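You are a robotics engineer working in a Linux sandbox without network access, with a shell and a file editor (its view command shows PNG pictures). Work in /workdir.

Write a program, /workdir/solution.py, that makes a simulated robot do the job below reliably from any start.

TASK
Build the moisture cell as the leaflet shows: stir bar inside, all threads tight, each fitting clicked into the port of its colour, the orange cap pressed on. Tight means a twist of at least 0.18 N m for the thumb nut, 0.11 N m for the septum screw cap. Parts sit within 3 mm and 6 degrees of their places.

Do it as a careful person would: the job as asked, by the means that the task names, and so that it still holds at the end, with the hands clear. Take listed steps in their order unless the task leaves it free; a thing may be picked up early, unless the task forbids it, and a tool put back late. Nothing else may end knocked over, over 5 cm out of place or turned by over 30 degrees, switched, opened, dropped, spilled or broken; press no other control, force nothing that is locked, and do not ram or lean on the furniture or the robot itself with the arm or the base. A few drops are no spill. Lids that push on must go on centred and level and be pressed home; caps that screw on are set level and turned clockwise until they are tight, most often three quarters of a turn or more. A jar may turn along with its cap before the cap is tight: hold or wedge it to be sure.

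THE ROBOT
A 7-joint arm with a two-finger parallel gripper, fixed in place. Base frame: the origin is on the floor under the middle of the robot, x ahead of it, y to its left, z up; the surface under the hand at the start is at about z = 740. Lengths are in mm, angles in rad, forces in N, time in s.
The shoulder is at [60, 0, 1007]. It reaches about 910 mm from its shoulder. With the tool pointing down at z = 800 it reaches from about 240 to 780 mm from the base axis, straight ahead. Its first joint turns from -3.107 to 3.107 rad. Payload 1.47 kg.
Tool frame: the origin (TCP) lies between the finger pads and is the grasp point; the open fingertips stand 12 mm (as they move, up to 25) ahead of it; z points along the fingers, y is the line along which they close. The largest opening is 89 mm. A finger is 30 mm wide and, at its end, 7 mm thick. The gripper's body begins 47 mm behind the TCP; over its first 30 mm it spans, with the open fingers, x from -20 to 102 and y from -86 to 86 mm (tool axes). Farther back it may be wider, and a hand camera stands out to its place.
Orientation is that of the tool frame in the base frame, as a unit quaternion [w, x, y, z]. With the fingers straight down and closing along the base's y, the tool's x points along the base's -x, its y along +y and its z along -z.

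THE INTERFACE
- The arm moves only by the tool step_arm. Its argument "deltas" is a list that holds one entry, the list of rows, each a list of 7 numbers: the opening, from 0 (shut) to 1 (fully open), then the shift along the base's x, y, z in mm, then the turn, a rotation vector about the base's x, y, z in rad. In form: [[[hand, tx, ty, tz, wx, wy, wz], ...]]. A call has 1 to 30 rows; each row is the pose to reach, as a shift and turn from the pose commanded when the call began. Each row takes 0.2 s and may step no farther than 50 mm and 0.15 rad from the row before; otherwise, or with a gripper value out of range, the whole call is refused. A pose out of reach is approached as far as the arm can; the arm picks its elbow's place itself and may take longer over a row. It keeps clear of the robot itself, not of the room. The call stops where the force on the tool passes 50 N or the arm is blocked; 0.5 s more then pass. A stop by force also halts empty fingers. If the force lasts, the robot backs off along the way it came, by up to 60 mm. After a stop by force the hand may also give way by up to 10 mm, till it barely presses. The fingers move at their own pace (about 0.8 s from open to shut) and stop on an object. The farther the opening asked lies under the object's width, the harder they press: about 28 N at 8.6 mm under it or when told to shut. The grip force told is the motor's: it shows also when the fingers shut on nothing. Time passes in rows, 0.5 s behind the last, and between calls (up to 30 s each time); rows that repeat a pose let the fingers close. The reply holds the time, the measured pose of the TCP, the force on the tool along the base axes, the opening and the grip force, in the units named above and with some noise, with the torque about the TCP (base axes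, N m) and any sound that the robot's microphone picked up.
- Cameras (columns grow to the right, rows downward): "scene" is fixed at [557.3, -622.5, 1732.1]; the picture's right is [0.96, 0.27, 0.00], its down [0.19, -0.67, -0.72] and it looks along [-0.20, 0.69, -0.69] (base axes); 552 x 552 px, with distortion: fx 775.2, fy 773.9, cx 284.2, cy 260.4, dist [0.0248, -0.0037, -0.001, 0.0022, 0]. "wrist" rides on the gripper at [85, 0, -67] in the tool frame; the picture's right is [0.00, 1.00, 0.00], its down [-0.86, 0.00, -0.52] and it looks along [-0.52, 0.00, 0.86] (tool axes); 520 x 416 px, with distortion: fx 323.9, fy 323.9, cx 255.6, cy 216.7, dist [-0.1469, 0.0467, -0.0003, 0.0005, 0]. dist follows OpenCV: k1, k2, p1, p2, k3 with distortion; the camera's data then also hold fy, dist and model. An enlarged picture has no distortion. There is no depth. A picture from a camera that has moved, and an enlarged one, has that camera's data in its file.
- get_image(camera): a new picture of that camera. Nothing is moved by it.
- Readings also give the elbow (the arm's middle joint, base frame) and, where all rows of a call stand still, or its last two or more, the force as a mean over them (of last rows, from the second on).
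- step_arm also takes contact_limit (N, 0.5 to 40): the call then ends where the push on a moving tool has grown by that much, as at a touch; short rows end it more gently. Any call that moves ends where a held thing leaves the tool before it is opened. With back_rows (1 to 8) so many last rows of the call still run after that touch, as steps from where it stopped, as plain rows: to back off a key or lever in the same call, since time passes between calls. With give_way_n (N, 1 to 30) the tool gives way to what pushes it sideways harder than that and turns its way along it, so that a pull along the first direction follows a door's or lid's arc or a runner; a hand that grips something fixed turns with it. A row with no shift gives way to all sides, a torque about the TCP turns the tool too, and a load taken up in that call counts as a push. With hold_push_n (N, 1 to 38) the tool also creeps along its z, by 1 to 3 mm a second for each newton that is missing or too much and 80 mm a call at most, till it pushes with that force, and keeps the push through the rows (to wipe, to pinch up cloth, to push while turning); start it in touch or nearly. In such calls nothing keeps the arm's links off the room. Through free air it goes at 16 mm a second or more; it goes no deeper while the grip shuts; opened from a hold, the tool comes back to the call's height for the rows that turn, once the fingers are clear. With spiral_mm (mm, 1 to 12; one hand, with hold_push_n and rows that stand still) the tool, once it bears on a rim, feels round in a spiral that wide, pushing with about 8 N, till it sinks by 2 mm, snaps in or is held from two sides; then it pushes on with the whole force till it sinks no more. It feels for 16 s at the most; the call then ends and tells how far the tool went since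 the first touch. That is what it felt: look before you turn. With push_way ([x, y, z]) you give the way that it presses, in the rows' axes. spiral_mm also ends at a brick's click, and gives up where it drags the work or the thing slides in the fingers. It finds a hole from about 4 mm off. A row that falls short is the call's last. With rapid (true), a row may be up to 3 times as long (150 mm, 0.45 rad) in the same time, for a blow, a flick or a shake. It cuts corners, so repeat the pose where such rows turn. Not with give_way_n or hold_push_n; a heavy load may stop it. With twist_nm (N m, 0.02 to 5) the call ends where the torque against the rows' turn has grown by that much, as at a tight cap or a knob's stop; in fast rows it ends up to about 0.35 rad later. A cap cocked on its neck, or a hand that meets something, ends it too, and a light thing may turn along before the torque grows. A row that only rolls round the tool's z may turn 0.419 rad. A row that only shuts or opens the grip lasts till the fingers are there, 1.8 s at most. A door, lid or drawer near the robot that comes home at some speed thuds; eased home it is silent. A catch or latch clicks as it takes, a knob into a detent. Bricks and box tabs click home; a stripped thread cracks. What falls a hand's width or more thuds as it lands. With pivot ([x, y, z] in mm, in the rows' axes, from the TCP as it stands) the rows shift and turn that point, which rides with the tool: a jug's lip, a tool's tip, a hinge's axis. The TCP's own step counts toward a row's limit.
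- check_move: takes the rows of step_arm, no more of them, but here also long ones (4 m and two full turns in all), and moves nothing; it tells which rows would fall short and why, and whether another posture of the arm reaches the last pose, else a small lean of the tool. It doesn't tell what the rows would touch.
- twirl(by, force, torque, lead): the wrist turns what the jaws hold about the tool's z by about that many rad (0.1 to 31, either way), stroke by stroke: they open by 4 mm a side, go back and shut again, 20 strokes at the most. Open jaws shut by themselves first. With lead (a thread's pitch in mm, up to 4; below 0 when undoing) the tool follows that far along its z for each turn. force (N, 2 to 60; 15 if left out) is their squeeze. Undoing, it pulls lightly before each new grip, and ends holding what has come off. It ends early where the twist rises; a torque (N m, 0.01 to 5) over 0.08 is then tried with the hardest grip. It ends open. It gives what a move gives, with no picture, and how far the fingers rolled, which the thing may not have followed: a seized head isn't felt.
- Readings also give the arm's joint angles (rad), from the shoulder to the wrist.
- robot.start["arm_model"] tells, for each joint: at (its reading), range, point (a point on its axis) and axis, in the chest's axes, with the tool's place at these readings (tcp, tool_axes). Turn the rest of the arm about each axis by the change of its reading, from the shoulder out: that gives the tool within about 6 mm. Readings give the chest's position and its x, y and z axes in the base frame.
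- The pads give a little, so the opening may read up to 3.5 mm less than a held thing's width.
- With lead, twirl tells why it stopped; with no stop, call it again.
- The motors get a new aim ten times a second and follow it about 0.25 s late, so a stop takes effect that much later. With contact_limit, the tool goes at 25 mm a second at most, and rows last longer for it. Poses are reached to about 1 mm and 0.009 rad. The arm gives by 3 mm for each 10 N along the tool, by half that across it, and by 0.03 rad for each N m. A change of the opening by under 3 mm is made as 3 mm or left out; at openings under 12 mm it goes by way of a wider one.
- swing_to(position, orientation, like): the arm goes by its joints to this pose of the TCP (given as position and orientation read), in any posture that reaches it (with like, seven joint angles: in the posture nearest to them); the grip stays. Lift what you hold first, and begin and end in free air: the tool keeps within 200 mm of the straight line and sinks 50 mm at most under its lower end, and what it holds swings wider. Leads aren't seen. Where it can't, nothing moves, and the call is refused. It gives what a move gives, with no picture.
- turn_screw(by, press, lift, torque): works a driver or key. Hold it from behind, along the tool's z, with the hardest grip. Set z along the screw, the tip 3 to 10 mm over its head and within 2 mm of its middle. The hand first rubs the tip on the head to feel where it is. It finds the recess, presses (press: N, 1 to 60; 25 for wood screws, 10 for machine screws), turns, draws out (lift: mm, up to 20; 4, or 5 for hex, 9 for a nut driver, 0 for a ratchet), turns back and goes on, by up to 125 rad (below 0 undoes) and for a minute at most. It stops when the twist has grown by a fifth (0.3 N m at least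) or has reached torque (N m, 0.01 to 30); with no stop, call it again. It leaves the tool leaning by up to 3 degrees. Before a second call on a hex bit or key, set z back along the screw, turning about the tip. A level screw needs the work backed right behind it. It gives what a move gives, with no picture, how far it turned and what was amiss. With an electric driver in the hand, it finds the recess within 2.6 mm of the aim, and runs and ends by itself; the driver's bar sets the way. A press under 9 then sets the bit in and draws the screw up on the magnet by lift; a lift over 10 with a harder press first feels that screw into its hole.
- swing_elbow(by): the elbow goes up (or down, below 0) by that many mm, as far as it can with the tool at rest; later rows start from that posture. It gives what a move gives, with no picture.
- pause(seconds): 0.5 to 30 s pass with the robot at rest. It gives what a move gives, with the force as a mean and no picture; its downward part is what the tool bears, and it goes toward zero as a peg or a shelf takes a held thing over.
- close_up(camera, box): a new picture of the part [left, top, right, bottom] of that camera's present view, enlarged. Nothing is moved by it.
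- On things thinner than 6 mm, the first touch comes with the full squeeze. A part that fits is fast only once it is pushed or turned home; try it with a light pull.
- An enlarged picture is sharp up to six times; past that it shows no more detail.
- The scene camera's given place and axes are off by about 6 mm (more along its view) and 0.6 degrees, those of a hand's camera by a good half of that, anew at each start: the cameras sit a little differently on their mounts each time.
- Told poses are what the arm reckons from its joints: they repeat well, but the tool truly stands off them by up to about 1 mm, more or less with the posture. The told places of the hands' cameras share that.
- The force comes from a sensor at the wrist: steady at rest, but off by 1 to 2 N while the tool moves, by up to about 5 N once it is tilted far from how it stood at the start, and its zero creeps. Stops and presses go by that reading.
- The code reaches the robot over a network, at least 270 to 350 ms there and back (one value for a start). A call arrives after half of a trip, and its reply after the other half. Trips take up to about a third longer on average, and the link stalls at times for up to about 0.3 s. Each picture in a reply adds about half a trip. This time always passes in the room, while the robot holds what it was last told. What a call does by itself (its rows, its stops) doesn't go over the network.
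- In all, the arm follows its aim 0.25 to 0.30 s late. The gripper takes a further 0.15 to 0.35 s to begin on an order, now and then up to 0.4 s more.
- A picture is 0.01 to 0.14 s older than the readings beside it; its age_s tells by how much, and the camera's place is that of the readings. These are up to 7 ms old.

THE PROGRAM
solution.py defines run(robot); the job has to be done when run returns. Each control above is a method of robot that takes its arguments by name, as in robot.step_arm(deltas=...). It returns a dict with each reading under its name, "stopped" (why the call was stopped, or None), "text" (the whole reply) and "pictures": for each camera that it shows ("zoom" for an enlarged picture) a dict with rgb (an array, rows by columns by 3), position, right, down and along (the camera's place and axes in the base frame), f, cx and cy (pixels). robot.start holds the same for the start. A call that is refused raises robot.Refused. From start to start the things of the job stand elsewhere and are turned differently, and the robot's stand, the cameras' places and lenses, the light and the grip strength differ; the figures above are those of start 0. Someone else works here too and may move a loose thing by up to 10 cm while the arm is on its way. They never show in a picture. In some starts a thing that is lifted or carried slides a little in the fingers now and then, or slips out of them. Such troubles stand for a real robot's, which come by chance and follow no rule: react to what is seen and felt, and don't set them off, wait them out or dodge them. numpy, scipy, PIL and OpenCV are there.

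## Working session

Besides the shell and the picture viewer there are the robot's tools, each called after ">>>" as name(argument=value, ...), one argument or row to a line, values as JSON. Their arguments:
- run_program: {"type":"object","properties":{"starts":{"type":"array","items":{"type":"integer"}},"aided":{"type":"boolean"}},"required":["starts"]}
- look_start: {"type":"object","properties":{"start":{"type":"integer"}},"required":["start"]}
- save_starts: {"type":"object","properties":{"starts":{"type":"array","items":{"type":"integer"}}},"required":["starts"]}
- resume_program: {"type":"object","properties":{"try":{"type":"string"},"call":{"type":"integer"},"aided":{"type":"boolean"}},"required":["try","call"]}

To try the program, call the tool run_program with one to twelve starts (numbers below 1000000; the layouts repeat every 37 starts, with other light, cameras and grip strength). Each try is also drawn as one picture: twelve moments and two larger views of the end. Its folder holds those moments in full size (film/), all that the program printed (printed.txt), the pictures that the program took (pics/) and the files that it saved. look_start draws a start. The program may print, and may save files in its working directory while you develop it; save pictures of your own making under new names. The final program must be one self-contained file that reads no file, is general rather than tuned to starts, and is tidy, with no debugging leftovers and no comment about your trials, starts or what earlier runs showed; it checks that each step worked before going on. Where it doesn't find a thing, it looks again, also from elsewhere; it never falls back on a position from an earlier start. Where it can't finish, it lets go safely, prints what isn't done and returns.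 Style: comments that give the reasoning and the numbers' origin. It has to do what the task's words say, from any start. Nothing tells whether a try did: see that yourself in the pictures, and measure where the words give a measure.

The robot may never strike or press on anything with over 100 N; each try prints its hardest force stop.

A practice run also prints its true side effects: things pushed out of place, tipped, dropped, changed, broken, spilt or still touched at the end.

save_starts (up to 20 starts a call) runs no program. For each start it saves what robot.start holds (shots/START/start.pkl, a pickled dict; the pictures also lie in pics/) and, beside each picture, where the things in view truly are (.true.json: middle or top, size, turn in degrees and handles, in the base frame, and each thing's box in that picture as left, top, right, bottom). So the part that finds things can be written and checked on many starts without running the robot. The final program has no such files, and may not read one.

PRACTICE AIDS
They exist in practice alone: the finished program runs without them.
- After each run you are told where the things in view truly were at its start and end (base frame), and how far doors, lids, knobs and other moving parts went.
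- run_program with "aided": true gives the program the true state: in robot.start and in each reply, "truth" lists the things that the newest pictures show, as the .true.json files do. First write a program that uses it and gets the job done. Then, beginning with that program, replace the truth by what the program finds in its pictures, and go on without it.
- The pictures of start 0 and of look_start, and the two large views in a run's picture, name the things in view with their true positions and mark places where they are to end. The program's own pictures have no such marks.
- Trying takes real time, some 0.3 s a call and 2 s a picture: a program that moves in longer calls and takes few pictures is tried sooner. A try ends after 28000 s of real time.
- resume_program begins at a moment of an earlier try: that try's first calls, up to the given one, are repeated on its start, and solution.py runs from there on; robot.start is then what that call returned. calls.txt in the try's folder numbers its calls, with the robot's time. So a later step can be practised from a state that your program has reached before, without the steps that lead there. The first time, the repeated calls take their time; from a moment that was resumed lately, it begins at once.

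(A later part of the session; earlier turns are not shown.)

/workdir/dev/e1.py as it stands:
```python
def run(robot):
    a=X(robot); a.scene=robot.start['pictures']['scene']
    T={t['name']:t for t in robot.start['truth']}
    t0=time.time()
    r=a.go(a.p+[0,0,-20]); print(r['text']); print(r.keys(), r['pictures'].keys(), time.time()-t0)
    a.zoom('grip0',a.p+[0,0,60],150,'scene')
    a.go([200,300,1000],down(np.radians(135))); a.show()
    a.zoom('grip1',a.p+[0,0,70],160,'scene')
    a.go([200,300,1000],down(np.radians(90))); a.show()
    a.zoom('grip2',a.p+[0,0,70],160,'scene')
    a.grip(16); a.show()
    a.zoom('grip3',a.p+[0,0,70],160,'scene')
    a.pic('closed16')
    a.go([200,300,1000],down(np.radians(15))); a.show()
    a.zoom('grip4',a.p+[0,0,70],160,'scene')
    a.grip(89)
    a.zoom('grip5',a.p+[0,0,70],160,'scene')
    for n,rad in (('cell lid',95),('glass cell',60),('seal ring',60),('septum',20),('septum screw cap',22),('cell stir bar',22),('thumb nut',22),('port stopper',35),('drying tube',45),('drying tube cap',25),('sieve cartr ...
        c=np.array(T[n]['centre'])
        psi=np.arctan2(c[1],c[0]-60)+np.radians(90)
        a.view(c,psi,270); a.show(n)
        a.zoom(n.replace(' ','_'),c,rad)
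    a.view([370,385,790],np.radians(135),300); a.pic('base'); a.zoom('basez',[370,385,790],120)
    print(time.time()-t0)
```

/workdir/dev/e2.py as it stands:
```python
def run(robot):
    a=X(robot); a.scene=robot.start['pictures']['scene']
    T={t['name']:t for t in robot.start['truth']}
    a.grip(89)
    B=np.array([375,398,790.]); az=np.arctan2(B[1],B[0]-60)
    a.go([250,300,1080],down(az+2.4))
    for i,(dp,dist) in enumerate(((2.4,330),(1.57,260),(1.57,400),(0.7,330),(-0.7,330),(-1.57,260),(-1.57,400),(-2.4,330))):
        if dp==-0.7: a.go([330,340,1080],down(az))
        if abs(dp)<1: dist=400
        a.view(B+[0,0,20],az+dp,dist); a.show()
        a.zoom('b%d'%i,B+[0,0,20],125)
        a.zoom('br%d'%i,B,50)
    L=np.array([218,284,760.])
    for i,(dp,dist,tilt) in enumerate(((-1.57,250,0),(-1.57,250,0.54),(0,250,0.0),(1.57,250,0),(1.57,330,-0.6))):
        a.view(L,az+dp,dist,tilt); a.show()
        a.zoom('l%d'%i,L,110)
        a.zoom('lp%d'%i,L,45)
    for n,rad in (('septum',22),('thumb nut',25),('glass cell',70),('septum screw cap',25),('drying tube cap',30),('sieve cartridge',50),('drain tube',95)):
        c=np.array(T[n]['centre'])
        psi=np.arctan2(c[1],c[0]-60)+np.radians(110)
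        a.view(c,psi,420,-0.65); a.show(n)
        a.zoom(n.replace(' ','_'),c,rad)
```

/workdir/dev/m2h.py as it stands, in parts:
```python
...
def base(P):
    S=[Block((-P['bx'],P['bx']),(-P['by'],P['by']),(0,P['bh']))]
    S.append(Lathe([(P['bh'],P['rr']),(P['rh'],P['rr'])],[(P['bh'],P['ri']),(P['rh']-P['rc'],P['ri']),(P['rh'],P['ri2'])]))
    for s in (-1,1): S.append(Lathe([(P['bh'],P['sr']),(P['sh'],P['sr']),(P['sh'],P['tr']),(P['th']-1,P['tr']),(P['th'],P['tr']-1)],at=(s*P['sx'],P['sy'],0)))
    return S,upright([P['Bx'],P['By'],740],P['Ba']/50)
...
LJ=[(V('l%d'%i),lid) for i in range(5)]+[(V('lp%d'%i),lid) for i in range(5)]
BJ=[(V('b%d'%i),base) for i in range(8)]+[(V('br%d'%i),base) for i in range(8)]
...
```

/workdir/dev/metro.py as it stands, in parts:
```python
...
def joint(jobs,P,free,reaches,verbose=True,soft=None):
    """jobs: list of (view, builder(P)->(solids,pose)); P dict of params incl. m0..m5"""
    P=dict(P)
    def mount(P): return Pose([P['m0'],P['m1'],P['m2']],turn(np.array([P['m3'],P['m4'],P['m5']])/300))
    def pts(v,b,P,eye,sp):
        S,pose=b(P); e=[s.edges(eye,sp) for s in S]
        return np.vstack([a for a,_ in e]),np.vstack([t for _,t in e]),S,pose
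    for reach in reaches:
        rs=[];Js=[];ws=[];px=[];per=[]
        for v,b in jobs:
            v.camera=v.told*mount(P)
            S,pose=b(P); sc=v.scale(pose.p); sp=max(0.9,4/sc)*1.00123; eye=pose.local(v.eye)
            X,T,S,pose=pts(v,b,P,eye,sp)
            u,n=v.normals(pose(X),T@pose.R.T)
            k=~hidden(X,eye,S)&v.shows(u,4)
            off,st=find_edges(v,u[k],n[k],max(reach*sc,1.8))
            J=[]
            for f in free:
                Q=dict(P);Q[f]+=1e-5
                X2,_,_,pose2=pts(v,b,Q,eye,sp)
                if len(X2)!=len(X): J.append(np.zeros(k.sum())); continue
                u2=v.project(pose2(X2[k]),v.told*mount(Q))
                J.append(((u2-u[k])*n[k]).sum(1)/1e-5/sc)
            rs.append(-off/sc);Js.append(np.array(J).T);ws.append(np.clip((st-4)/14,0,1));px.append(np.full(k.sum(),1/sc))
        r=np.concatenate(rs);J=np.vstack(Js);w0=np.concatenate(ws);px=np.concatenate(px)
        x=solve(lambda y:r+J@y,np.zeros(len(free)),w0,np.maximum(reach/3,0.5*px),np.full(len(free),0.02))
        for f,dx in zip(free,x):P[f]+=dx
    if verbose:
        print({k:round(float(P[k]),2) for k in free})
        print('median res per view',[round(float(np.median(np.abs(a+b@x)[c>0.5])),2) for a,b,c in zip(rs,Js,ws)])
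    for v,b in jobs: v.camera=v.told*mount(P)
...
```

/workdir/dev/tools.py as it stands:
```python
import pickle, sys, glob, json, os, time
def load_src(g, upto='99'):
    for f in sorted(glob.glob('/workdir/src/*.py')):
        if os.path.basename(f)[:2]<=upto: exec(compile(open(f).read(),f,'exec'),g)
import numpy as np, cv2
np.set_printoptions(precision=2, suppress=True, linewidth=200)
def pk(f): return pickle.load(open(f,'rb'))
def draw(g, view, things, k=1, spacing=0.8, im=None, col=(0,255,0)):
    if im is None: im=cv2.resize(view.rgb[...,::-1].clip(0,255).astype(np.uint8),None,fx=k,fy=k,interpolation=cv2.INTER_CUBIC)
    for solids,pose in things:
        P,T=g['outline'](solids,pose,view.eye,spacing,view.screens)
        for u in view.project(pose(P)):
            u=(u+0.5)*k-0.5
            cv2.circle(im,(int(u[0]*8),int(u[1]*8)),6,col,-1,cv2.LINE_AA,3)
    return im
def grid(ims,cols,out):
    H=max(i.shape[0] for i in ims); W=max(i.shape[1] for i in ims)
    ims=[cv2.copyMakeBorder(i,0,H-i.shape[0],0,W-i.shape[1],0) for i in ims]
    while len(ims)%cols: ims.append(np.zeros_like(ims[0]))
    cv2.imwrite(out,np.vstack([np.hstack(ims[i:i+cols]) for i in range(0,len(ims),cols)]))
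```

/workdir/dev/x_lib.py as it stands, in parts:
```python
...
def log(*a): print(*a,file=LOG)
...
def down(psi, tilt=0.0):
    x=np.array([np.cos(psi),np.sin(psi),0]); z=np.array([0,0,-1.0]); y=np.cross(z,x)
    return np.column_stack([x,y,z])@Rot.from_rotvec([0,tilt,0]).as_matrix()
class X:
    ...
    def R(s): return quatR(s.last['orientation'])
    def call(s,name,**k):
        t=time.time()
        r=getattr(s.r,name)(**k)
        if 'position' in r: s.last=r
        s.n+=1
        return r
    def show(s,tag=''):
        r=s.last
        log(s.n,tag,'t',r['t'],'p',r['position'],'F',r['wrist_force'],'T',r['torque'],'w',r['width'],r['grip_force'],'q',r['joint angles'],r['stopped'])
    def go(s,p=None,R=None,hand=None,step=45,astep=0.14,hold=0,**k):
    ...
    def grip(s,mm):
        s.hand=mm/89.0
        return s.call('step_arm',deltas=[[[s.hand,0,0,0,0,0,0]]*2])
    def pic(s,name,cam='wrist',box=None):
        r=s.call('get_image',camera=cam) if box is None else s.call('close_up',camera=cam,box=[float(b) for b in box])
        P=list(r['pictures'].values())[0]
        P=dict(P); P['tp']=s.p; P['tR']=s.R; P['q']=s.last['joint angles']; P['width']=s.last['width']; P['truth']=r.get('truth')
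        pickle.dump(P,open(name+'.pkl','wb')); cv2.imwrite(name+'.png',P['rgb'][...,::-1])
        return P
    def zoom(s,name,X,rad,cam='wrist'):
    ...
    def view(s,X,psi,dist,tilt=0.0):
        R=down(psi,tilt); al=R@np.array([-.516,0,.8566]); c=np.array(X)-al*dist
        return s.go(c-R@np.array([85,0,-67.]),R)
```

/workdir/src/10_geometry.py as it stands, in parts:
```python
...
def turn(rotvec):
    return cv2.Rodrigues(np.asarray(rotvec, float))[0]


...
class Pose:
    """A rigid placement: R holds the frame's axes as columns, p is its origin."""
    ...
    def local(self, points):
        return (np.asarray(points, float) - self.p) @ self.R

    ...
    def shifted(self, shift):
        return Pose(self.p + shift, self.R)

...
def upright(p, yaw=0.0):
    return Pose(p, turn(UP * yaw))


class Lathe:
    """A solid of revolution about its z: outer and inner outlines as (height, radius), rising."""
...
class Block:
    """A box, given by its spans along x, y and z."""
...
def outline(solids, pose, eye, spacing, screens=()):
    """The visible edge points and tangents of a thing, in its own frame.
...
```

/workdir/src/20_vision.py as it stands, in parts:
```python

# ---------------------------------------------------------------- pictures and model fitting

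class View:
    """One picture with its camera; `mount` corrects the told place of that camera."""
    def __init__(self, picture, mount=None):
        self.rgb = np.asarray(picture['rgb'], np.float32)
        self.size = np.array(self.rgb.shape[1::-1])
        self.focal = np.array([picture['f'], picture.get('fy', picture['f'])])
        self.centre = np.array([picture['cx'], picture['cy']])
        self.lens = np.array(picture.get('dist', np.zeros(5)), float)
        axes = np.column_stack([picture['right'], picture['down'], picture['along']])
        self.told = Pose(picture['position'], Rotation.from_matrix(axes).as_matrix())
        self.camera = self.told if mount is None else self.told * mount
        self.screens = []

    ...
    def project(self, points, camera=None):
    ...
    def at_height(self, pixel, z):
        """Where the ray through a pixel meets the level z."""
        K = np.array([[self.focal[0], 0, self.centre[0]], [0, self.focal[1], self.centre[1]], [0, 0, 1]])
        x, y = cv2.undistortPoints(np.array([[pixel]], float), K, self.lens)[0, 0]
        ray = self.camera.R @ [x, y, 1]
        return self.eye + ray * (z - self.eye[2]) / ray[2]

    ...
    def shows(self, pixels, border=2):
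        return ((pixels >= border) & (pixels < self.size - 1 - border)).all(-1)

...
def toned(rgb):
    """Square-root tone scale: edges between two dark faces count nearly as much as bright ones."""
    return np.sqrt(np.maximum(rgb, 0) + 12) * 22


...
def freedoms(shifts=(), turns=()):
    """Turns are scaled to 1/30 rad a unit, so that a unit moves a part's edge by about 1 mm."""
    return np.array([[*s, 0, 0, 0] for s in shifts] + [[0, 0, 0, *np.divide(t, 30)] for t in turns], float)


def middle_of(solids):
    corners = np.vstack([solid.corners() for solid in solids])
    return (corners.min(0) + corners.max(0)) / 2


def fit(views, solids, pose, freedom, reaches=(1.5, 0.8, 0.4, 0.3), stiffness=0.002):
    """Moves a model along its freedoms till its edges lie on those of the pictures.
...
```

View /workdir/v/a.png

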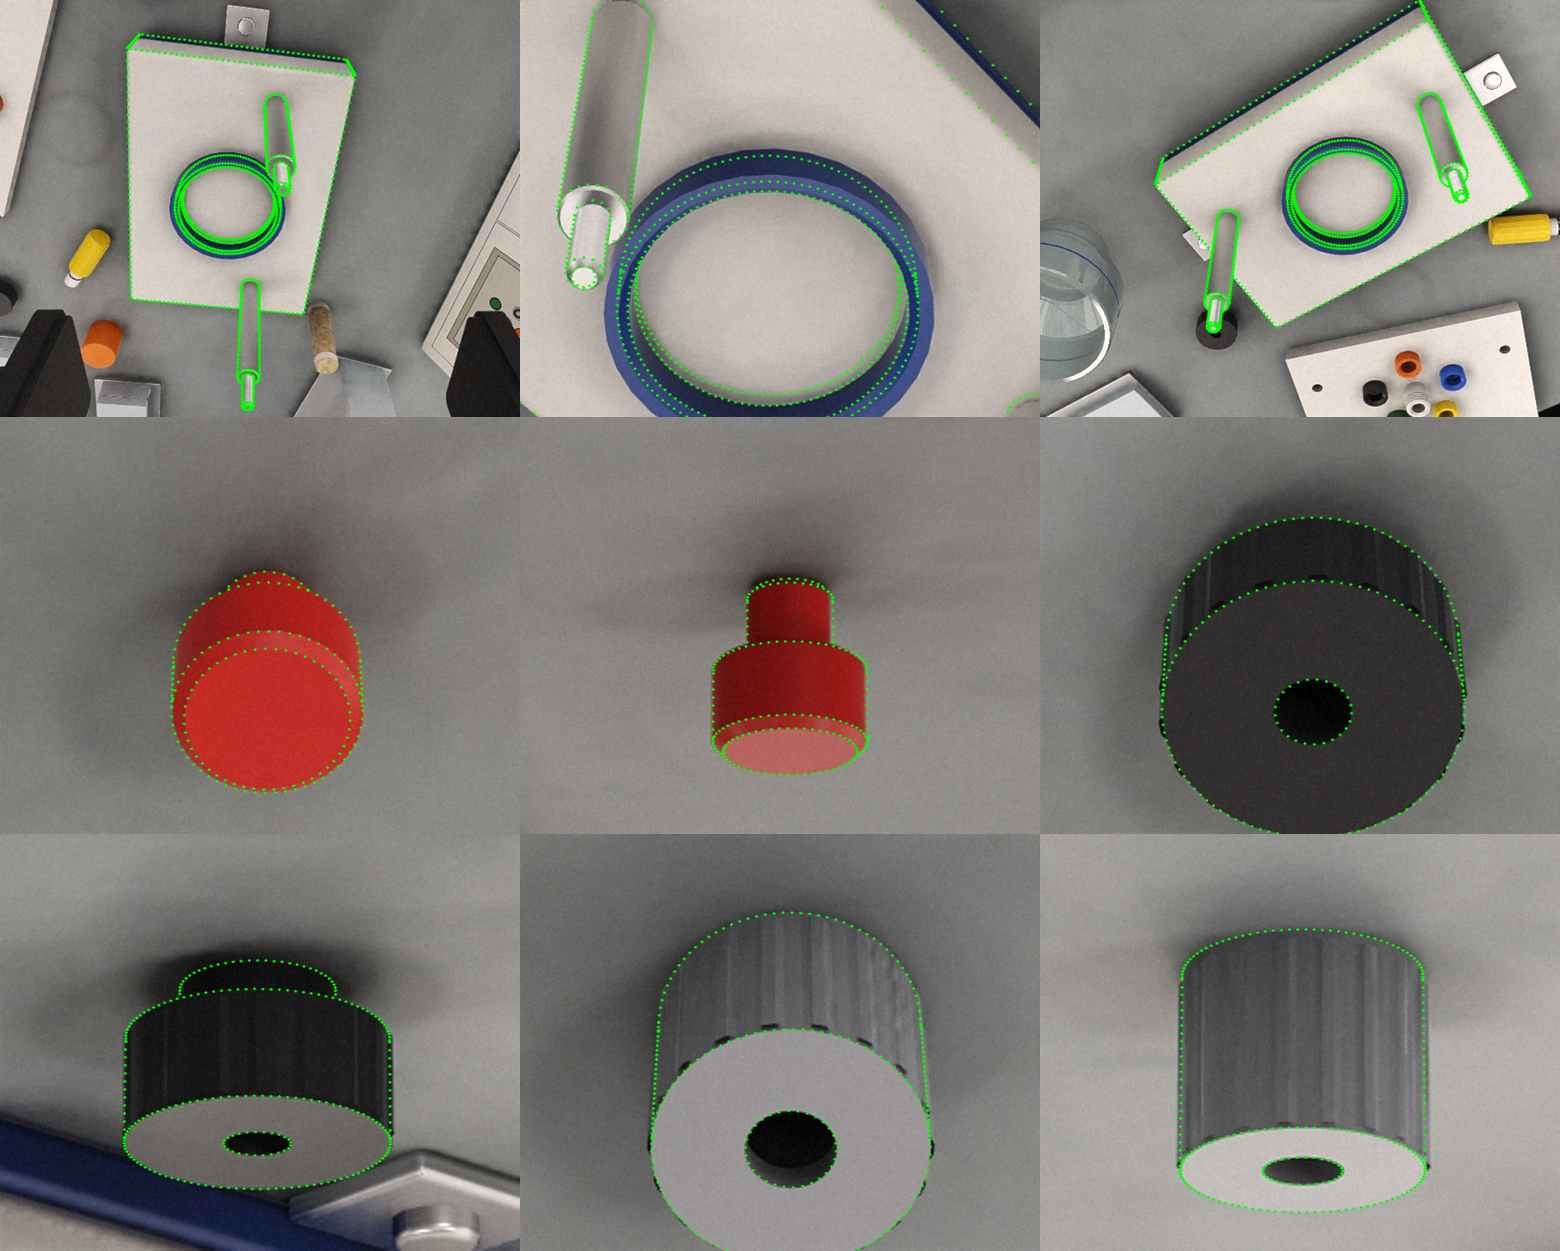

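View /workdir/v/b.png

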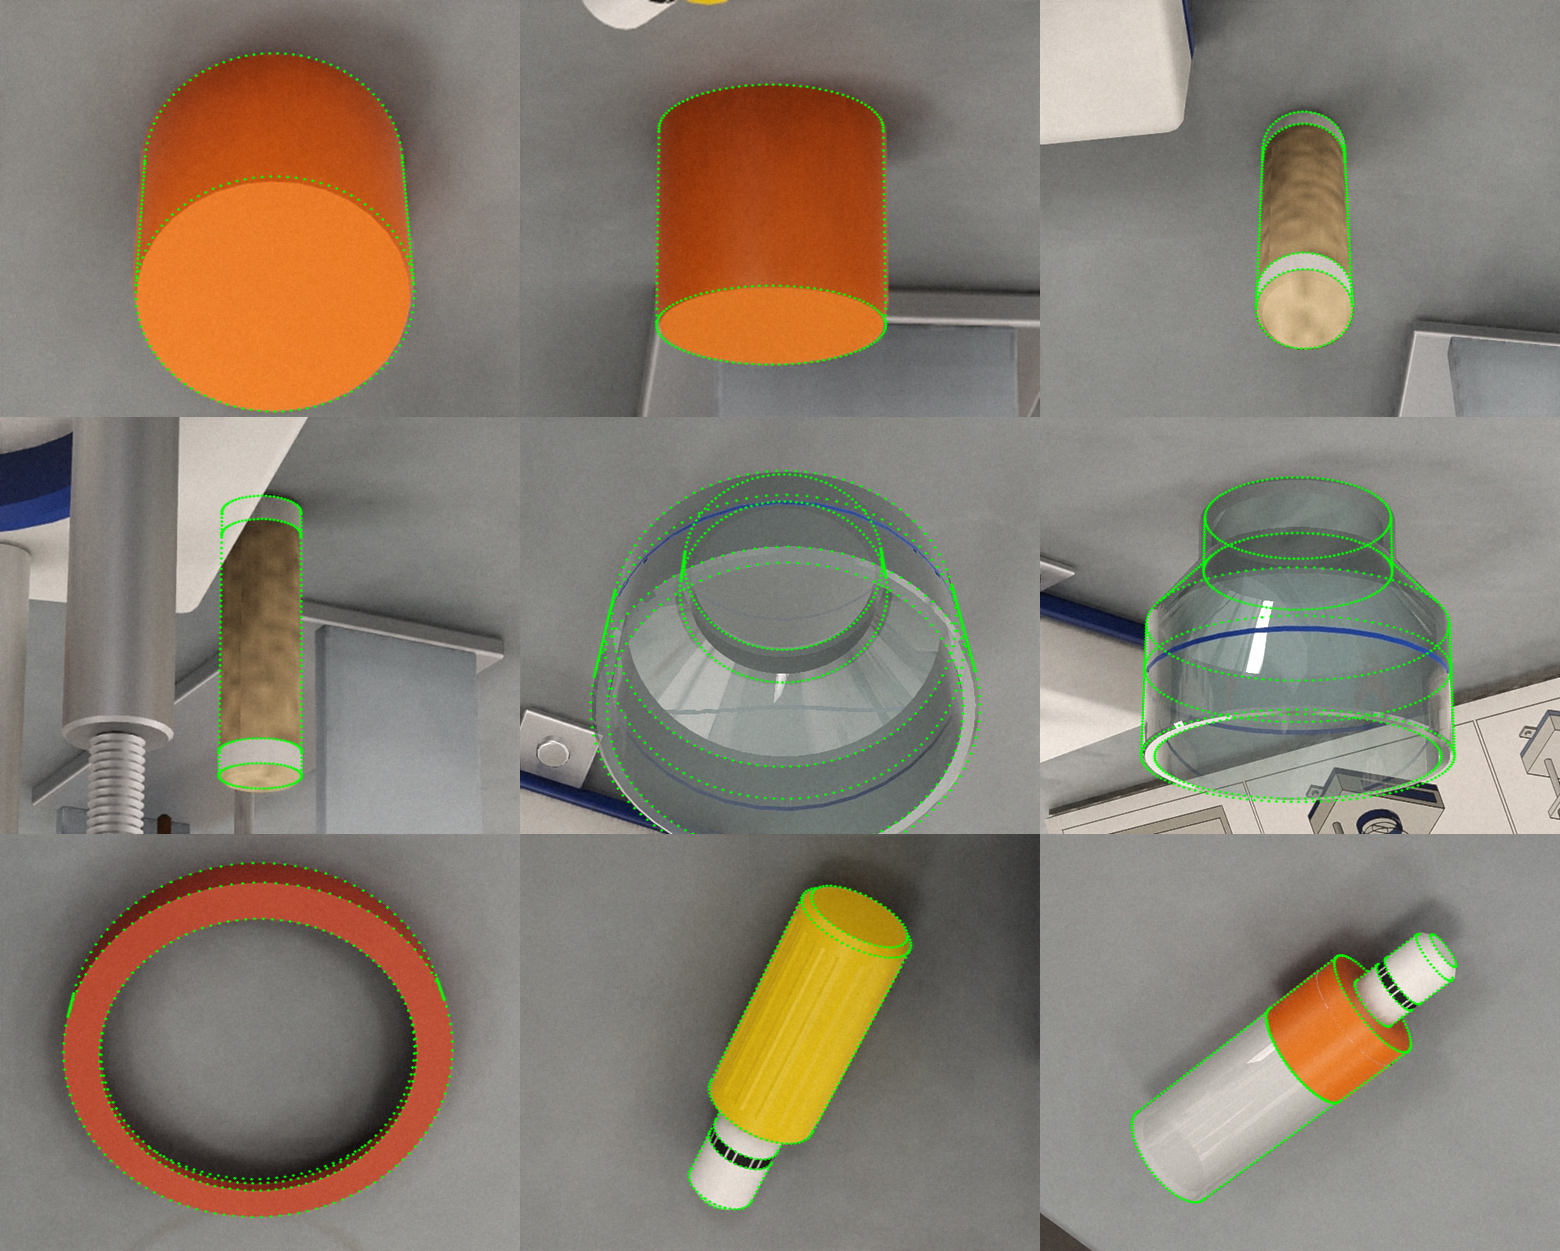

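```bash
cd /workdir/dev; python3 - <<'EOF'
s=open('metro.py').read()
s=s.replace("            v.camera=v.told*mount(P)\n            S,pose","            v.camera=v.told*mount(P)\n            if not hasattr(v,'f0'): v.f0=v.focal.copy()\n            v.focal=v.f0*(1+P.get('fs',0)/100)\n            S,pose")
s=s.replace("                u2=v.project(pose2(X2[k]),v.told*mount(Q))\n","                v.focal=v.f0*(1+Q.get('fs',0)/100); u2=v.project(pose2(X2[k]),v.told*mount(Q)); v.focal=v.f0*(1+P.get('fs',0)/100)\n")
open('metro.py','w').write(s)
EOF
cat > m4.py <<'EOF'
exec(open('m2h.py').read())
P=pk('P1.pkl'); P.update(rr=33.5,ri=27.5,ri2=30.5,rc=3,bh=34,rh=44,by=60,bx=85,sr=6,tr=3,sx=64,sy=20,sh=110,th=129,fs=0)
BS='bh rr rh ri rc ri2 sh th'.split()
P=joint(BJ,P,['Bx','By','Ba']+BS,[1.2,1,.7,.5])
P=joint(BJ+LJ,P,['Bx','By','Ba','Lx','Ly','La','Lz']+BS+M,[1,.7,.5,.4,.4])
pickle.dump(P,open('P2.pkl','wb'))
Q=joint(BJ+LJ,P,['Bx','By','Ba','Lx','Ly','La','Lz','fs']+BS+M,[1,.7,.5,.4,.4])
Q=joint(BJ+LJ,P,['Bx','By','Ba','Lx','Ly','La']+BS+M,[.4],False)
g=globals()
mount=Pose([P['m0'],P['m1'],P['m2']],turn(np.array([P['m3'],P['m4'],P['m5']])/300))
for v,b in BJ[:8]+LJ[:5]:
    v.camera=v.told*mount; v.focal=v.f0
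    S,pose=b(P); p2,q=fit([v],S,pose,freedoms(np.eye(3),[UP]))
    print(p2.p-pose.p, round(np.degrees(p2.yaw-pose.yaw),2), round(q,2))
ims=[draw(g,v,[b(P)],1,1.5) for v,b in (BJ[1],BJ[11],BJ[12])]
grid(ims,3,'/workdir/v/a.png')
EOF
time python3 m4.py
```

```text
{'Bx': 372.18, 'By': 373.36, 'Ba': -39.28, 'bh': 32.68, 'rr': 33.8, 'rh': 45.58, 'ri': 27.52, 'rc': 5.55, 'ri2': 30.87, 'sh': 110.09, 'th': 129.23}
median res per view [0.23, 0.26, 0.2, 0.24, 0.29, 0.26, 0.15, 0.28, 0.11, 0.12, 0.14, 0.24, 0.18, 0.15, 0.24, 0.17]
{'Bx': 372.15, 'By': 373.35, 'Ba': -39.33, 'Lx': 217.23, 'Ly': 284.01, 'La': -54.73, 'Lz': 740.21, 'bh': 32.52, 'rr': 33.83, 'rh': 45.29, 'ri': 27.29, 'rc': 6.34, 'ri2': 30.91, 'sh': 109.82, 'th': 129.17, 'm0': -2.63, 'm1': -1.48, 'm2': -11.66, 'm3': 1.52, 'm4': 1.74, 'm5': -0.93}
median res per view [0.22, 0.22, 0.2, 0.2, 0.24, 0.26, 0.17, 0.27, 0.11, 0.14, 0.13, 0.2, 0.2, 0.16, 0.19, 0.17, 0.12, 0.16, 0.11, 0.09, 0.12, 0.1, 0.13, 0.09, 0.12, 0.09]
{'Bx': 372.14, 'By': 373.34, 'Ba': -39.33, 'Lx': 217.23, 'Ly': 284.01, 'La': -54.74, 'Lz': 740.26, 'fs': -0.51, 'bh': 32.81, 'rr': 33.86, 'rh': 45.44, 'ri': 27.02, 'rc': 7.37, 'ri2': 30.92, 'sh': 109.76, 'th': 129.27, 'm0': -2.59, 'm1': -1.6, 'm2': -10.21, 'm3': 1.38, 'm4': 1.7, 'm5': -0.89}
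median res per view [0.24, 0.22, 0.18, 0.19, 0.24, 0.26, 0.19, 0.26, 0.12, 0.14, 0.14, 0.18, 0.19, 0.15, 0.19, 0.16, 0.1, 0.15, 0.11, 0.09, 0.12, 0.1, 0.13, 0.09, 0.12, 0.08]
[ 0.1  -0.02 -0.55] -0.06 0.74
[ 0.03 -0.23 -0.29] -0.01 0.75
[ 0.33 -0.38 -0.86] 0.01 0.75
[ 0.12 -0.39 -0.59] 0.08 0.77
[0.08 0.24 0.42] -0.11 0.73
[0.25 0.09 0.27] -0.01 0.78
[ 0.2  -0.04  0.09] -0.0 0.77
[-0.13 -0.17 -0.07] 0.09 0.72
[ 0.14  0.   -0.02] 0.0 0.87
[ 0.06 -0.17  0.62] -0.04 0.86
[0.04 0.27 0.39] 0.01 0.84
[-0.06  0.05  0.01] 0.01 0.84
[ 0.42 -0.28 -0.33] 0.01 0.86
real	0m10.384s
user	0m11.659s
sys	0m0.103s
```

View /workdir/v/a.png

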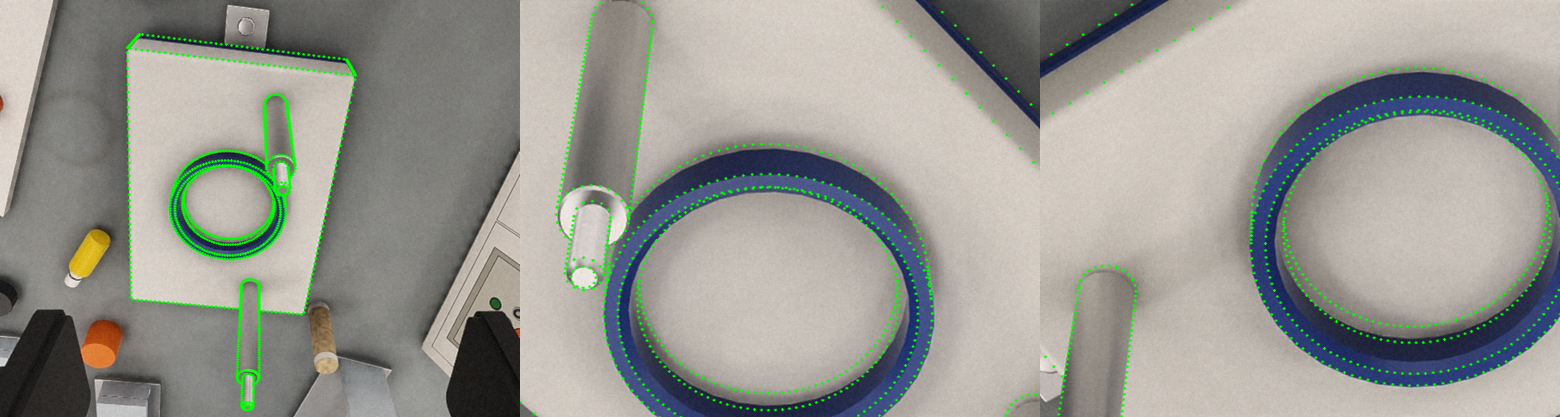

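```bash
cd /workdir/dev; cat > m5.py <<'EOF'
exec(open('m2h.py').read())
P=pk('P2.pkl'); P.update(rr=34,ri=29,ri2=31,rc=2,bh=35,rh=45,fs=0)
b2=lambda P:(base(P)[0][1:],base(P)[1])
BJ=[(v,b2) for v,_ in BJ]
BS='bh rr rh ri rc ri2 sh th sr tr'.split()
P=joint(BJ,P,['Bx','By','Ba']+BS,[1.2,1,.7,.5])
P=joint(BJ+LJ,P,['Bx','By','Ba','Lx','Ly','La','Lz']+BS+M,[1,.7,.5,.4,.4])
pickle.dump(P,open('P3.pkl','wb'))
Q=joint(BJ,P,['Bx','By','Ba']+BS+M,[.7,.5,.4,.4])
Q=joint(BJ+LJ,P,['Bx','By','Ba','Lx','Ly','La','Lz','fs']+BS+M,[.7,.5,.4,.4])
Q=joint(BJ+LJ,P,['Bx','By','Ba','Lx','Ly','La']+BS+M,[.4],False)
g=globals()
mount=Pose([P['m0'],P['m1'],P['m2']],turn(np.array([P['m3'],P['m4'],P['m5']])/300))
for v,b in BJ[:8]:
    v.camera=v.told*mount; v.focal=v.f0
    S,pose=b(P); p2,q=fit([v],S,pose,freedoms(np.eye(3),[UP]))
    print(p2.p-pose.p, round(np.degrees(p2.yaw-pose.yaw),2), round(q,2))
ims=[draw(g,v,[b(P)],1,1.5) for v,b in (BJ[9],BJ[11],BJ[12])]
grid(ims,3,'/workdir/v/a.png')
EOF
time python3 m5.py
```

```text
{'Bx': 372.15, 'By': 373.35, 'Ba': -39.33, 'bh': 34.48, 'rr': 33.91, 'rh': 45.34, 'ri': 28.94, 'rc': 2.07, 'ri2': 30.9, 'sh': 109.82, 'th': 129.17, 'sr': 5.95, 'tr': 2.93}
median res per view [0.18, 0.16, 0.14, 0.16, 0.16, 0.19, 0.16, 0.23, 0.08, 0.14, 0.12, 0.21, 0.14, 0.14, 0.26, 0.18]
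{'Bx': 372.16, 'By': 373.36, 'Ba': -39.28, 'Lx': 217.22, 'Ly': 284.01, 'La': -54.69, 'Lz': 740.33, 'bh': 34.8, 'rr': 33.88, 'rh': 45.55, 'ri': 28.91, 'rc': 2.06, 'ri2': 30.89, 'sh': 110.14, 'th': 129.26, 'sr': 5.94, 'tr': 2.92, 'm0': -2.63, 'm1': -1.61, 'm2': -11.48, 'm3': 1.3, 'm4': 1.73, 'm5': -1.2}
median res per view [0.16, 0.16, 0.12, 0.15, 0.2, 0.2, 0.12, 0.21, 0.06, 0.12, 0.16, 0.23, 0.19, 0.12, 0.24, 0.14, 0.12, 0.13, 0.1, 0.09, 0.12, 0.1, 0.13, 0.09, 0.12, 0.08]
{'Bx': 372.18, 'By': 373.38, 'Ba': -39.25, 'bh': 24.59, 'rr': 33.85, 'rh': 35.36, 'ri': 28.89, 'rc': 2.07, 'ri2': 30.87, 'sh': 100.04, 'th': 119.07, 'sr': 5.94, 'tr': 2.93, 'm0': -2.5, 'm1': -6.65, 'm2': -2.59, 'm3': 1.5, 'm4': 1.66, 'm5': -1.48}
median res per view [0.13, 0.14, 0.14, 0.13, 0.18, 0.12, 0.12, 0.22, 0.07, 0.17, 0.12, 0.22, 0.17, 0.14, 0.23, 0.14]
{'Bx': 372.16, 'By': 373.36, 'Ba': -39.28, 'Lx': 217.22, 'Ly': 284.01, 'La': -54.69, 'Lz': 740.33, 'fs': -0.07, 'bh': 34.8, 'rr': 33.88, 'rh': 45.54, 'ri': 28.91, 'rc': 2.06, 'ri2': 30.89, 'sh': 110.14, 'th': 129.26, 'sr': 5.94, 'tr': 2.92, 'm0': -2.62, 'm1': -1.62, 'm2': -11.3, 'm3': 1.3, 'm4': 1.72, 'm5': -1.19}
median res per view [0.17, 0.16, 0.12, 0.15, 0.2, 0.19, 0.12, 0.21, 0.07, 0.12, 0.16, 0.22, 0.19, 0.12, 0.23, 0.15, 0.12, 0.13, 0.1, 0.09, 0.12, 0.1, 0.13, 0.09, 0.12, 0.08]
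[ 0.01 -0.03 -0.36] -0.06 0.86
[-0.03 -0.17 -0.28] -0.03 0.81
[ 0.18 -0.25 -0.51] -0.0 0.83
[ 0.15 -0.04 -0.05] -0.01 0.89
[0.25 0.34 0.62] -0.04 0.87
[0.34 0.01 0.24] 0.01 0.85
[ 0.25 -0.1   0.23] 0.01 0.87
[-0.11 -0.21 -0.03] 0.03 0.87
real	0m9.930s
user	0m11.558s
sys	0m0.116s
```

View /workdir/v/a.png

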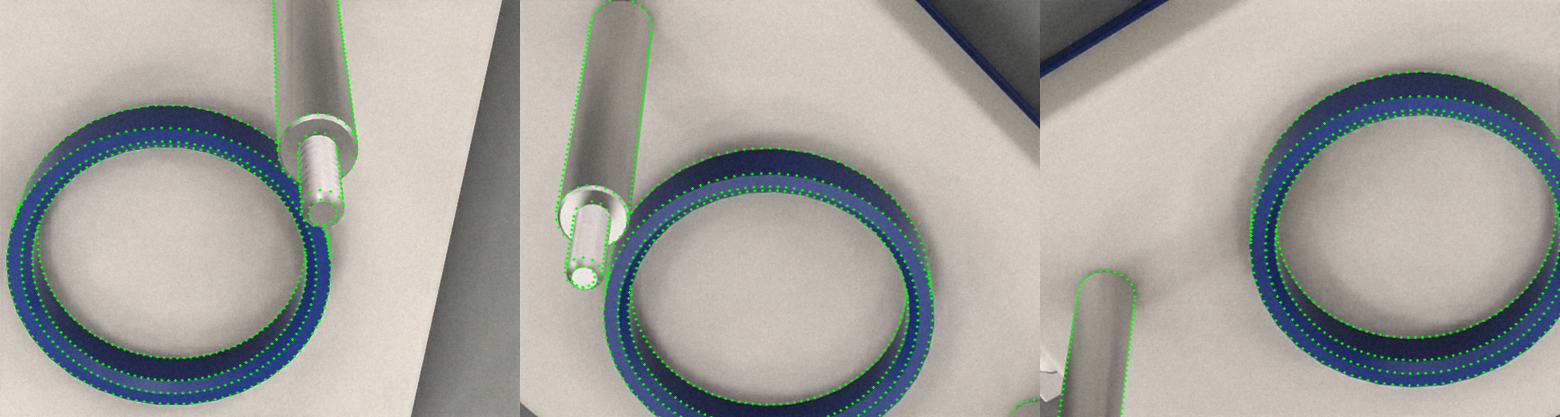

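```bash
cd /workdir; cat >> src/20_vision.py <<'EOF'


def slope_maps(view, shrink):
    """For eight directions, how clearly (0 to 1) an edge with that normal passes each pixel."""
    if shrink not in view.slopes:
        small = cv2.resize(view.rgb, None, fx=1 / shrink, fy=1 / shrink, interpolation=cv2.INTER_AREA)
        smooth = cv2.GaussianBlur(toned(small), (0, 0), 0.9)
        gx, gy = (cv2.Sobel(smooth, cv2.CV_32F, dx, 1 - dx) / 3 for dx in (1, 0))
        raw = [np.sqrt(((gx * math.cos(a) + gy * math.sin(a)) ** 2).mean(-1))
               for a in np.arange(8) * math.pi / 8]
        # Taking off the crosswise slope discounts print, grain and edges that run another way.
        clean = [np.maximum(raw[k] - raw[(k + 4) % 8] - 1, 0) for k in range(8)]
        view.slopes[shrink] = np.array([m / (m + 9) for m in clean], np.float32)
    return view.slopes[shrink]


def sweep(view, solids, pose, radius, grain=0.5):
    """Slides a model's outline over a picture, up to `radius` mm either way in steps of about `grain`.

    Gives the best shift in pixels and its score, the mean clearness of the edges under the outline."""
    scale = view.scale(pose(middle_of(solids)))
    shrink = max(1, int(scale * grain + 0.3))
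    maps = slope_maps(view, shrink)
    points, tangents = outline(solids, pose, view.eye, max(1.5, 2.5 * shrink / scale), view.screens)
    if len(points) < 8:
        return np.zeros(2), 0.0
    pixels, normals = view.normals(pose(points), tangents @ pose.R.T)
    n = math.ceil(radius * scale / shrink)
    seen = view.shows(pixels)
    if seen.mean() < 0.4:
        return np.zeros(2), 0.0
    cells = np.round((pixels[seen] + 0.5) / shrink - 0.5).astype(int)
    ways = np.round(np.arctan2(normals[seen, 1], normals[seen, 0]) * 8 / math.pi).astype(int) % 8
    total = np.zeros((2 * n + 1, 2 * n + 1), np.float32)
    height, width = maps.shape[1:]
    for (u, v), way in zip(cells.tolist(), ways.tolist()):
        left, top = max(u - n, 0), max(v - n, 0)
        patch = maps[way, top:min(v + n + 1, height), left:min(u + n + 1, width)]
        top, left = top - v + n, left - u + n
        total[top:top + patch.shape[0], left:left + patch.shape[1]] += patch
    v, u = np.unravel_index(np.argmax(total), total.shape)
    return np.array([u - n, v - n], float) * shrink, float(total[v, u]) / len(cells)


def search(view, solids, poses, radius, grain=0.5):
    """The best of some poses after sliding each on its level, and its score."""
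    best, best_score = poses[0], 0.0
    for pose in poses:
        shift, score = sweep(view, solids, pose, radius, grain)
        if score > best_score:
            middle = pose(middle_of(solids))
            best = pose.shifted(view.at_height(view.project(middle) + shift, middle[2]) - middle)
            best_score = score
    return best, best_score
EOF
sed -i 's/        self.screens = \[\]/        self.screens = []\n        self.slopes = {}/' src/20_vision.py
cd dev; cat > lay2.py <<'EOF'
from tools import *
load_src(globals(),'20')
RINGS=[Lathe([(35,34),(45.5,34)],[(35,29),(45.5,29)])]
BASE=[Block((-85,85),(-60,60),(0,34))]+RINGS+[Lathe([(35,6),(110,6),(110,3),(129,3)],at=(s*64,20,0)) for s in (-1,1)]
out={};ims=[]
for i in range(20):
    s=pk(f'/workdir/shots/{i}/start.pkl'); v=View(s['pictures']['scene'])
    rgb=cv2.GaussianBlur(v.rgb,(0,0),0.7); g=rgb/np.median(rgb.reshape(-1,3),0)
    blue=((g[...,2]>1.45*g[...,0])&(g[...,2]>1.25*g[...,1])).astype(np.uint8)
    n,lab,st,ce=cv2.connectedComponentsWithStats(cv2.dilate(blue,np.ones((3,3))))
    best=(None,0);t=time.time()
    for k in range(1,n):
        p=v.at_height(ce[k],780); size=max(st[k,2:4])/v.scale(p)
        if 50<size<100:
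            r=search(v,BASE,[upright([p[0],p[1],740],a) for a in np.radians(np.arange(0,360,5))],8)
            if r[1]>best[1]:best=r
    pose,q=fit([v],BASE,best[0],freedoms([EX,EY],[UP]),(5,3,2))
    T=json.load(open(f'/workdir/shots/{i}/pics/000_scene.true.json'))['things']
    # scene camera error: from the lid's truth is unknown here, keep raw
    out[i]=pose.p,pose.yaw
    print(i,pose.p[:2],round(np.degrees(pose.yaw)),round(best[1],2),round(q,2),'robot in base frame',pose.local([60,0,740])[:2],round(time.time()-t,1))
    ims.append((pose,T))
pickle.dump(out,open('bases.pkl','wb'))
im=np.full((900,1400,3),255,np.uint8); f=lambda p:(int(700+p[0]),int(400-p[1]))
cv2.rectangle(im,f((-85,60)),f((85,-60)),(0,0,0),1)
C={'glass cell':('G',(160,160,0)),'cell stir bar':('b',(90,90,90)),'seal ring':('R',(0,60,200)),'cell lid':('L',(0,0,0)),'septum':('s',(0,0,255)),'sieve cartridge':('V',(60,140,180)),'thumb nut':('n',(0,0,0)),'septum screw cap':('c',(150,0,150)),'platinum electrode':('E',(0,0,0)),'dosing tip':('D',(255,0,0)),'drain tube':('T',(0,160,0)),'port stopper':('Y',(0,200,200)),'drying tube':('O',(0,120,255)),'drying tube cap':('o',(0,120,255)),'septum stand':('#',(200,150,150)),'sieve stand':('#',(200,150,150)),'moisture cell leaflet':('LEAF',(0,0,0))}
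for pose,T in ims:
    for t in T:
        a,c=C[t['name']]; u=f(pose.local(t['centre'])); cv2.putText(im,a,(u[0]-5,u[1]+5),0,.5,c,2)
        if 'leaf' in t['name']: print(pose.local(t['centre']),t['yaw']-np.degrees(pose.yaw))
    cv2.circle(im,f(pose.local([60,0,740])),6,(0,0,255),-1)
cv2.imwrite('/workdir/v/a.png',im)
EOF
python3 lay2.py
```

```text
0 [364.7  379.99] -45 0.72 0.77 robot in base frame [  53.52 -484.12] 0.3
1 [435.39 213.98] -89 0.68 0.76 robot in base frame [ 209.91 -377.69] 0.7
2 [377.18 372.64] -45 0.7 0.72 robot in base frame [  36.29 -488.  ] 0.5
3 [478.54 396.15] -46 0.65 0.73 robot in base frame [  -6.15 -576.26] 0.4
4 [459.74 357.27] -45 0.68 0.68 robot in base frame [ -32.19 -535.16] 0.3
5 [485.88 340.1 ] -44 0.66 0.73 robot in base frame [ -65.64 -541.05] 0.2
6 [445.79 447.02] -45 0.7 0.73 robot in base frame [  40.71 -589.07] 0.3
7 [509.88 301.5 ] -45 0.71 0.79 robot in base frame [-109.53 -530.37] 0.3
8 [447.81 362.79] -45 0.67 0.75 robot in base frame [ -18.68 -530.72] 0.3
9 [476.66 410.18] -45 0.68 0.77 robot in base frame [  -3.85 -584.68] 0.5
10 [472.25 259.72] -45 0.71 0.75 robot in base frame [-105.51 -475.68] 0.3
11 [448.33 378.47] -45 0.71 0.82 robot in base frame [  -8.28 -542.19] 0.3
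12 [495.54 377.52] -45 0.68 0.79 robot in base frame [ -43.28 -574.75] 0.3
13 [377.63 378.82] -45 0.68 0.75 robot in base frame [  43.73 -492.43] 0.3
14 [446.85 303.31] -45 0.64 0.7 robot in base frame [ -63.25 -487.49] 0.3
15 [443.15 360.78] -45 0.65 0.71 robot in base frame [ -15.12 -526.06] 0.3
16 [434.75 442.57] -45 0.64 0.68 robot in base frame [  49.32 -577.81] 0.3
17 [343.08 407.77] -45 0.7 0.75 robot in base frame [  88.79 -488.39] 0.5
18 [ 473.21 -129.31] -90 0.61 0.58 robot in base frame [-129.01 -413.3 ] 0.3
19 [473.95 339.53] -45 0.65 0.69 robot in base frame [ -54.45 -532.61] 0.5
[-17.86 291.82 133.  ] -9.620402459957702
[-15.52 291.78 133.  ] -7.958920960065058
```

View /workdir/v/a.png

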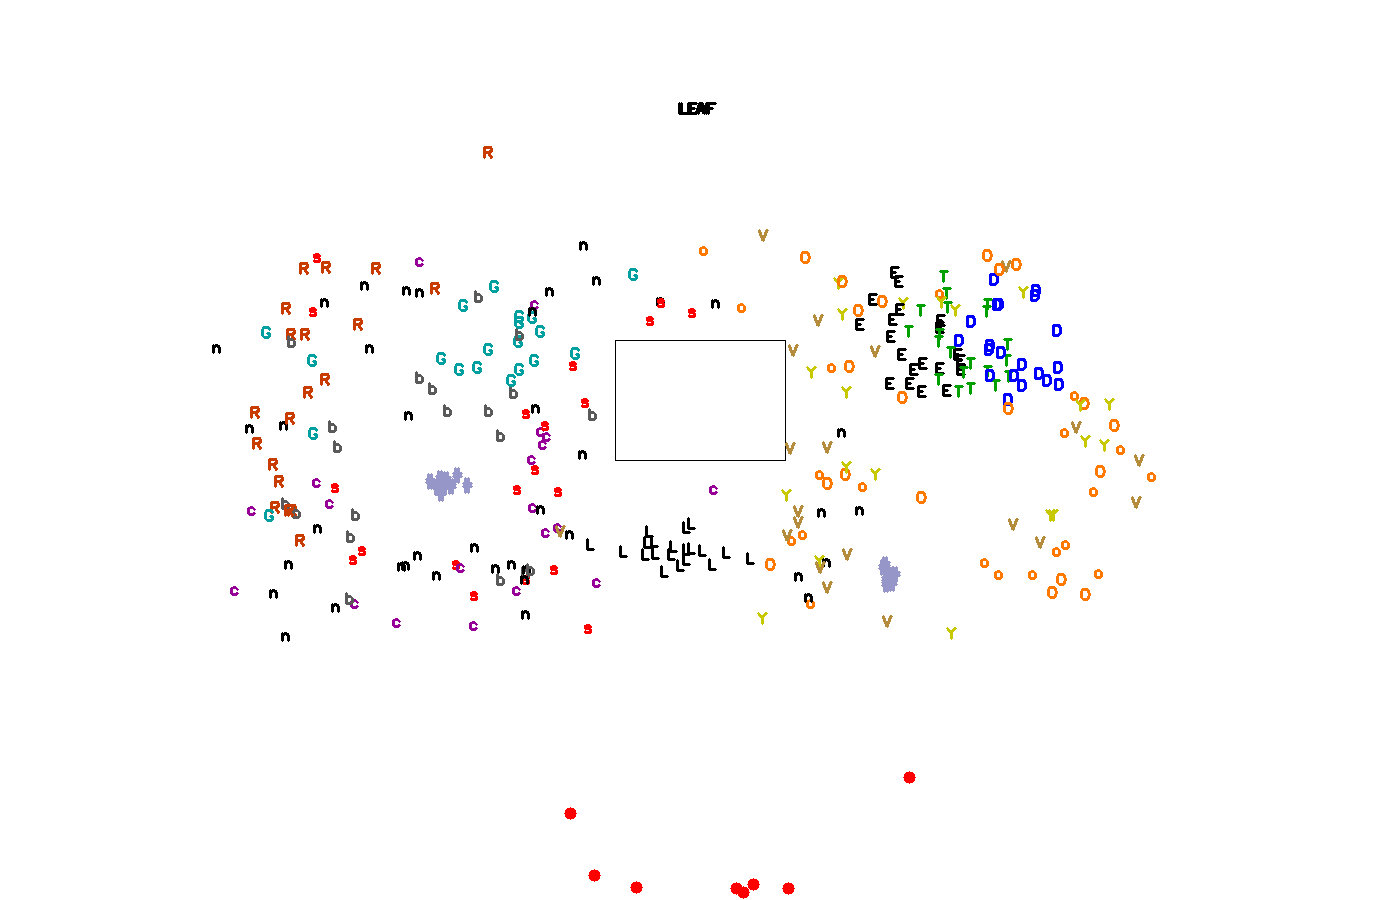

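```bash
cd /workdir; cat > dev/e3.py <<'EOF'
def run(robot):
    a=X(robot); a.scene=robot.start['pictures']['scene']
    try: log(os.getcwd(), os.listdir('/workdir')[:5])
    except Exception as e: log(e)
    a.grip(89)
    B=np.array([372.2,373.4,740.]); ex=np.array([.707,-.707,0]); ey=np.array([.707,.707,0]); az=0.87
    def cam(C,psi,tilt):
        R=down(psi,tilt); a.go(C-R@np.array([85,0,-67.]),R)
    a.go([250,300,1100],down(az,0.54))
    for i,x in enumerate((-300,0,300)):
        C=B+ex*x-ey*20+[0,0,450]; cam(C,np.pi/4,0.54); a.show('survey')
        a.pic('s%d'%i)
    for n,c,rad in (('rack',[615,280,780],120),('long',[500,130,760],100),('small',[400,105,760],60)):
        for j,(dp,t) in enumerate(((0.9,0.2),(2.0,-0.2))):
            a.view(c,np.arctan2(c[1],c[0]-60)+dp,380,t); a.zoom(n+str(j),c,rad)
    a.view([129,497,750],2.6,330); a.zoom('flat0',[129,497,750],90)
    a.view([129,497,750],1.0,330); a.zoom('flat1',[129,497,750],90)
    a.go([330,-60,950],down(-1.9)); a.show()
    a.zoom('g0',a.p+[0,0,50],110,'scene')
    a.grip(16); a.zoom('g1',a.p+[0,0,50],110,'scene')
    a.go([330,-60,950],down(0.27)); a.zoom('g2',a.p+[0,0,70],140,'scene')
    a.go([520,-100,800],down(0.27)); a.show('hover')
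    def raw(d,n=1,**k):
        r=a.call('step_arm',deltas=[[[a.hand,*[float(x) for x in d],0,0,0]]*n],**k); log(d,r['t'],r['position'],r['wrist_force'],r['stopped']); return r
    for d in ([0,0,0],[0,0,0],[.3,0,0],[.3,0,0],[.3,0,0],[-.3,0,0],[-.3,0,0],[-.3,0,0],[0,1,0],[0,1,0],[0,-1,0],[0,-1,0],[0,0,-1],[0,0,1],[10,0,0],[-10,0,0],[0,0,-25]): raw(d)
    r=raw([0,0,-15],contact_limit=3); log(r['text'])
    raw([0,0,0],3); raw([0,0,0],3); raw([0,0,1],3); raw([0,0,1],3); raw([0,0,5],3)
    r=raw([0,0,0],12,hold_push_n=10); log(r['text'])
    raw([0,0,0],3); raw([0,0,40])
    a.go([520,-100,950])
    r=robot.check_move(deltas=[[[1,0,0,0,0,0,0],[1,100,0,0,0,0,1],[1,400,0,-100,0,0,1]]]); log(r)
    r=robot.check_move(deltas=[[[1,-100,0,0,0,0,2],[1,-100,0,0,0,0,4]]]); log(r['text'])
    r=robot.check_move(deltas=[[[1,-100,0,0,0,0,0]]]); log(r['text'])
    r=a.call('swing_to',position=[400,200,1050],orientation=[0,0.7071,0.7071,0],like=[0.5,0,0,1.8,0,1.3,-1]); log(r['text'])
EOF
cat dev/x_lib.py dev/e3.py > solution.py
```

```text
(no output)
```

>>> run_program(
  starts=[0],
)

```text
start 0: the program ran to its end; ended at 98 s after 62 calls; force stops 0; side effects: none; picture: runs/005_start0/film.png
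truly, at the start (base frame, mm): glass cell middle [275.0, 526.0, 776.0], turned 127.0 degrees; cell stir bar middle [179.0, 551.0, 744.0], turned -128.0 degrees; seal ring middle [132.0, 706.0, 746.0], turned -159.0 degrees; cell lid middle [218.0, 284.0, 754.0], turned -63.0 degrees; septum middle [116.0, 377.0, 748.0], turned -105.0 degrees; sieve cartridge middle [505.0, 352.0, 769.0], turned -48.0 degrees; thumb nut middle [340.0, 176.0, 748.0], turned 20.0 degrees; thumb nut middle [244.0, 425.0, 748.0], turned -157.0 degrees; septum screw cap middle [36.0, 594.0, 750.0], turned 139.0 degrees; platinum electrode middle [589.0, 323.0, 798.0], turned -58.0 degrees; dosing tip middle [642.0, 238.0, 795.0], turned -58.0 degrees; drain tube middle [615.0, 280.0, 795.0], turned -58.0 degrees; port stopper middle [358.0, 251.0, 748.0], turned -73.0 degrees; drying tube middle [493.0, -2.0, 750.0], turned 42.0 degrees; drying tube cap middle [419.0, 204.0, 753.0], turned 132.0 degrees; septum stand middle [129.0, 497.0, 747.0], turned -45.0 degrees
truly, at the end (base frame, mm): glass cell middle [275.0, 526.0, 776.0], turned 127.0 degrees; cell stir bar middle [179.0, 551.0, 744.0], turned -128.0 degrees; seal ring middle [132.0, 706.0, 746.0], turned -159.0 degrees; cell lid middle [218.0, 284.0, 754.0], turned -63.0 degrees; septum middle [116.0, 377.0, 748.0], turned -105.0 degrees; sieve cartridge middle [505.0, 352.0, 769.0], turned -48.0 degrees; thumb nut middle [340.0, 176.0, 748.0], turned 20.0 degrees; thumb nut middle [244.0, 425.0, 748.0], turned -157.0 degrees; septum screw cap middle [36.0, 594.0, 750.0], turned 139.0 degrees; platinum electrode middle [589.0, 323.0, 798.0], turned -58.0 degrees; dosing tip middle [642.0, 238.0, 795.0], turned -58.0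 degrees; drain tube middle [615.0, 280.0, 795.0], turned -58.0 degrees; port stopper middle [358.0, 251.0, 748.0], turned -73.0 degrees; drying tube middle [493.0, -2.0, 750.0], turned 42.0 degrees; drying tube cap middle [419.0, 204.0, 753.0], turned 132.0 degrees; sieve stand middle [384.0, 115.0, 753.0], turned -45.0 degrees
```

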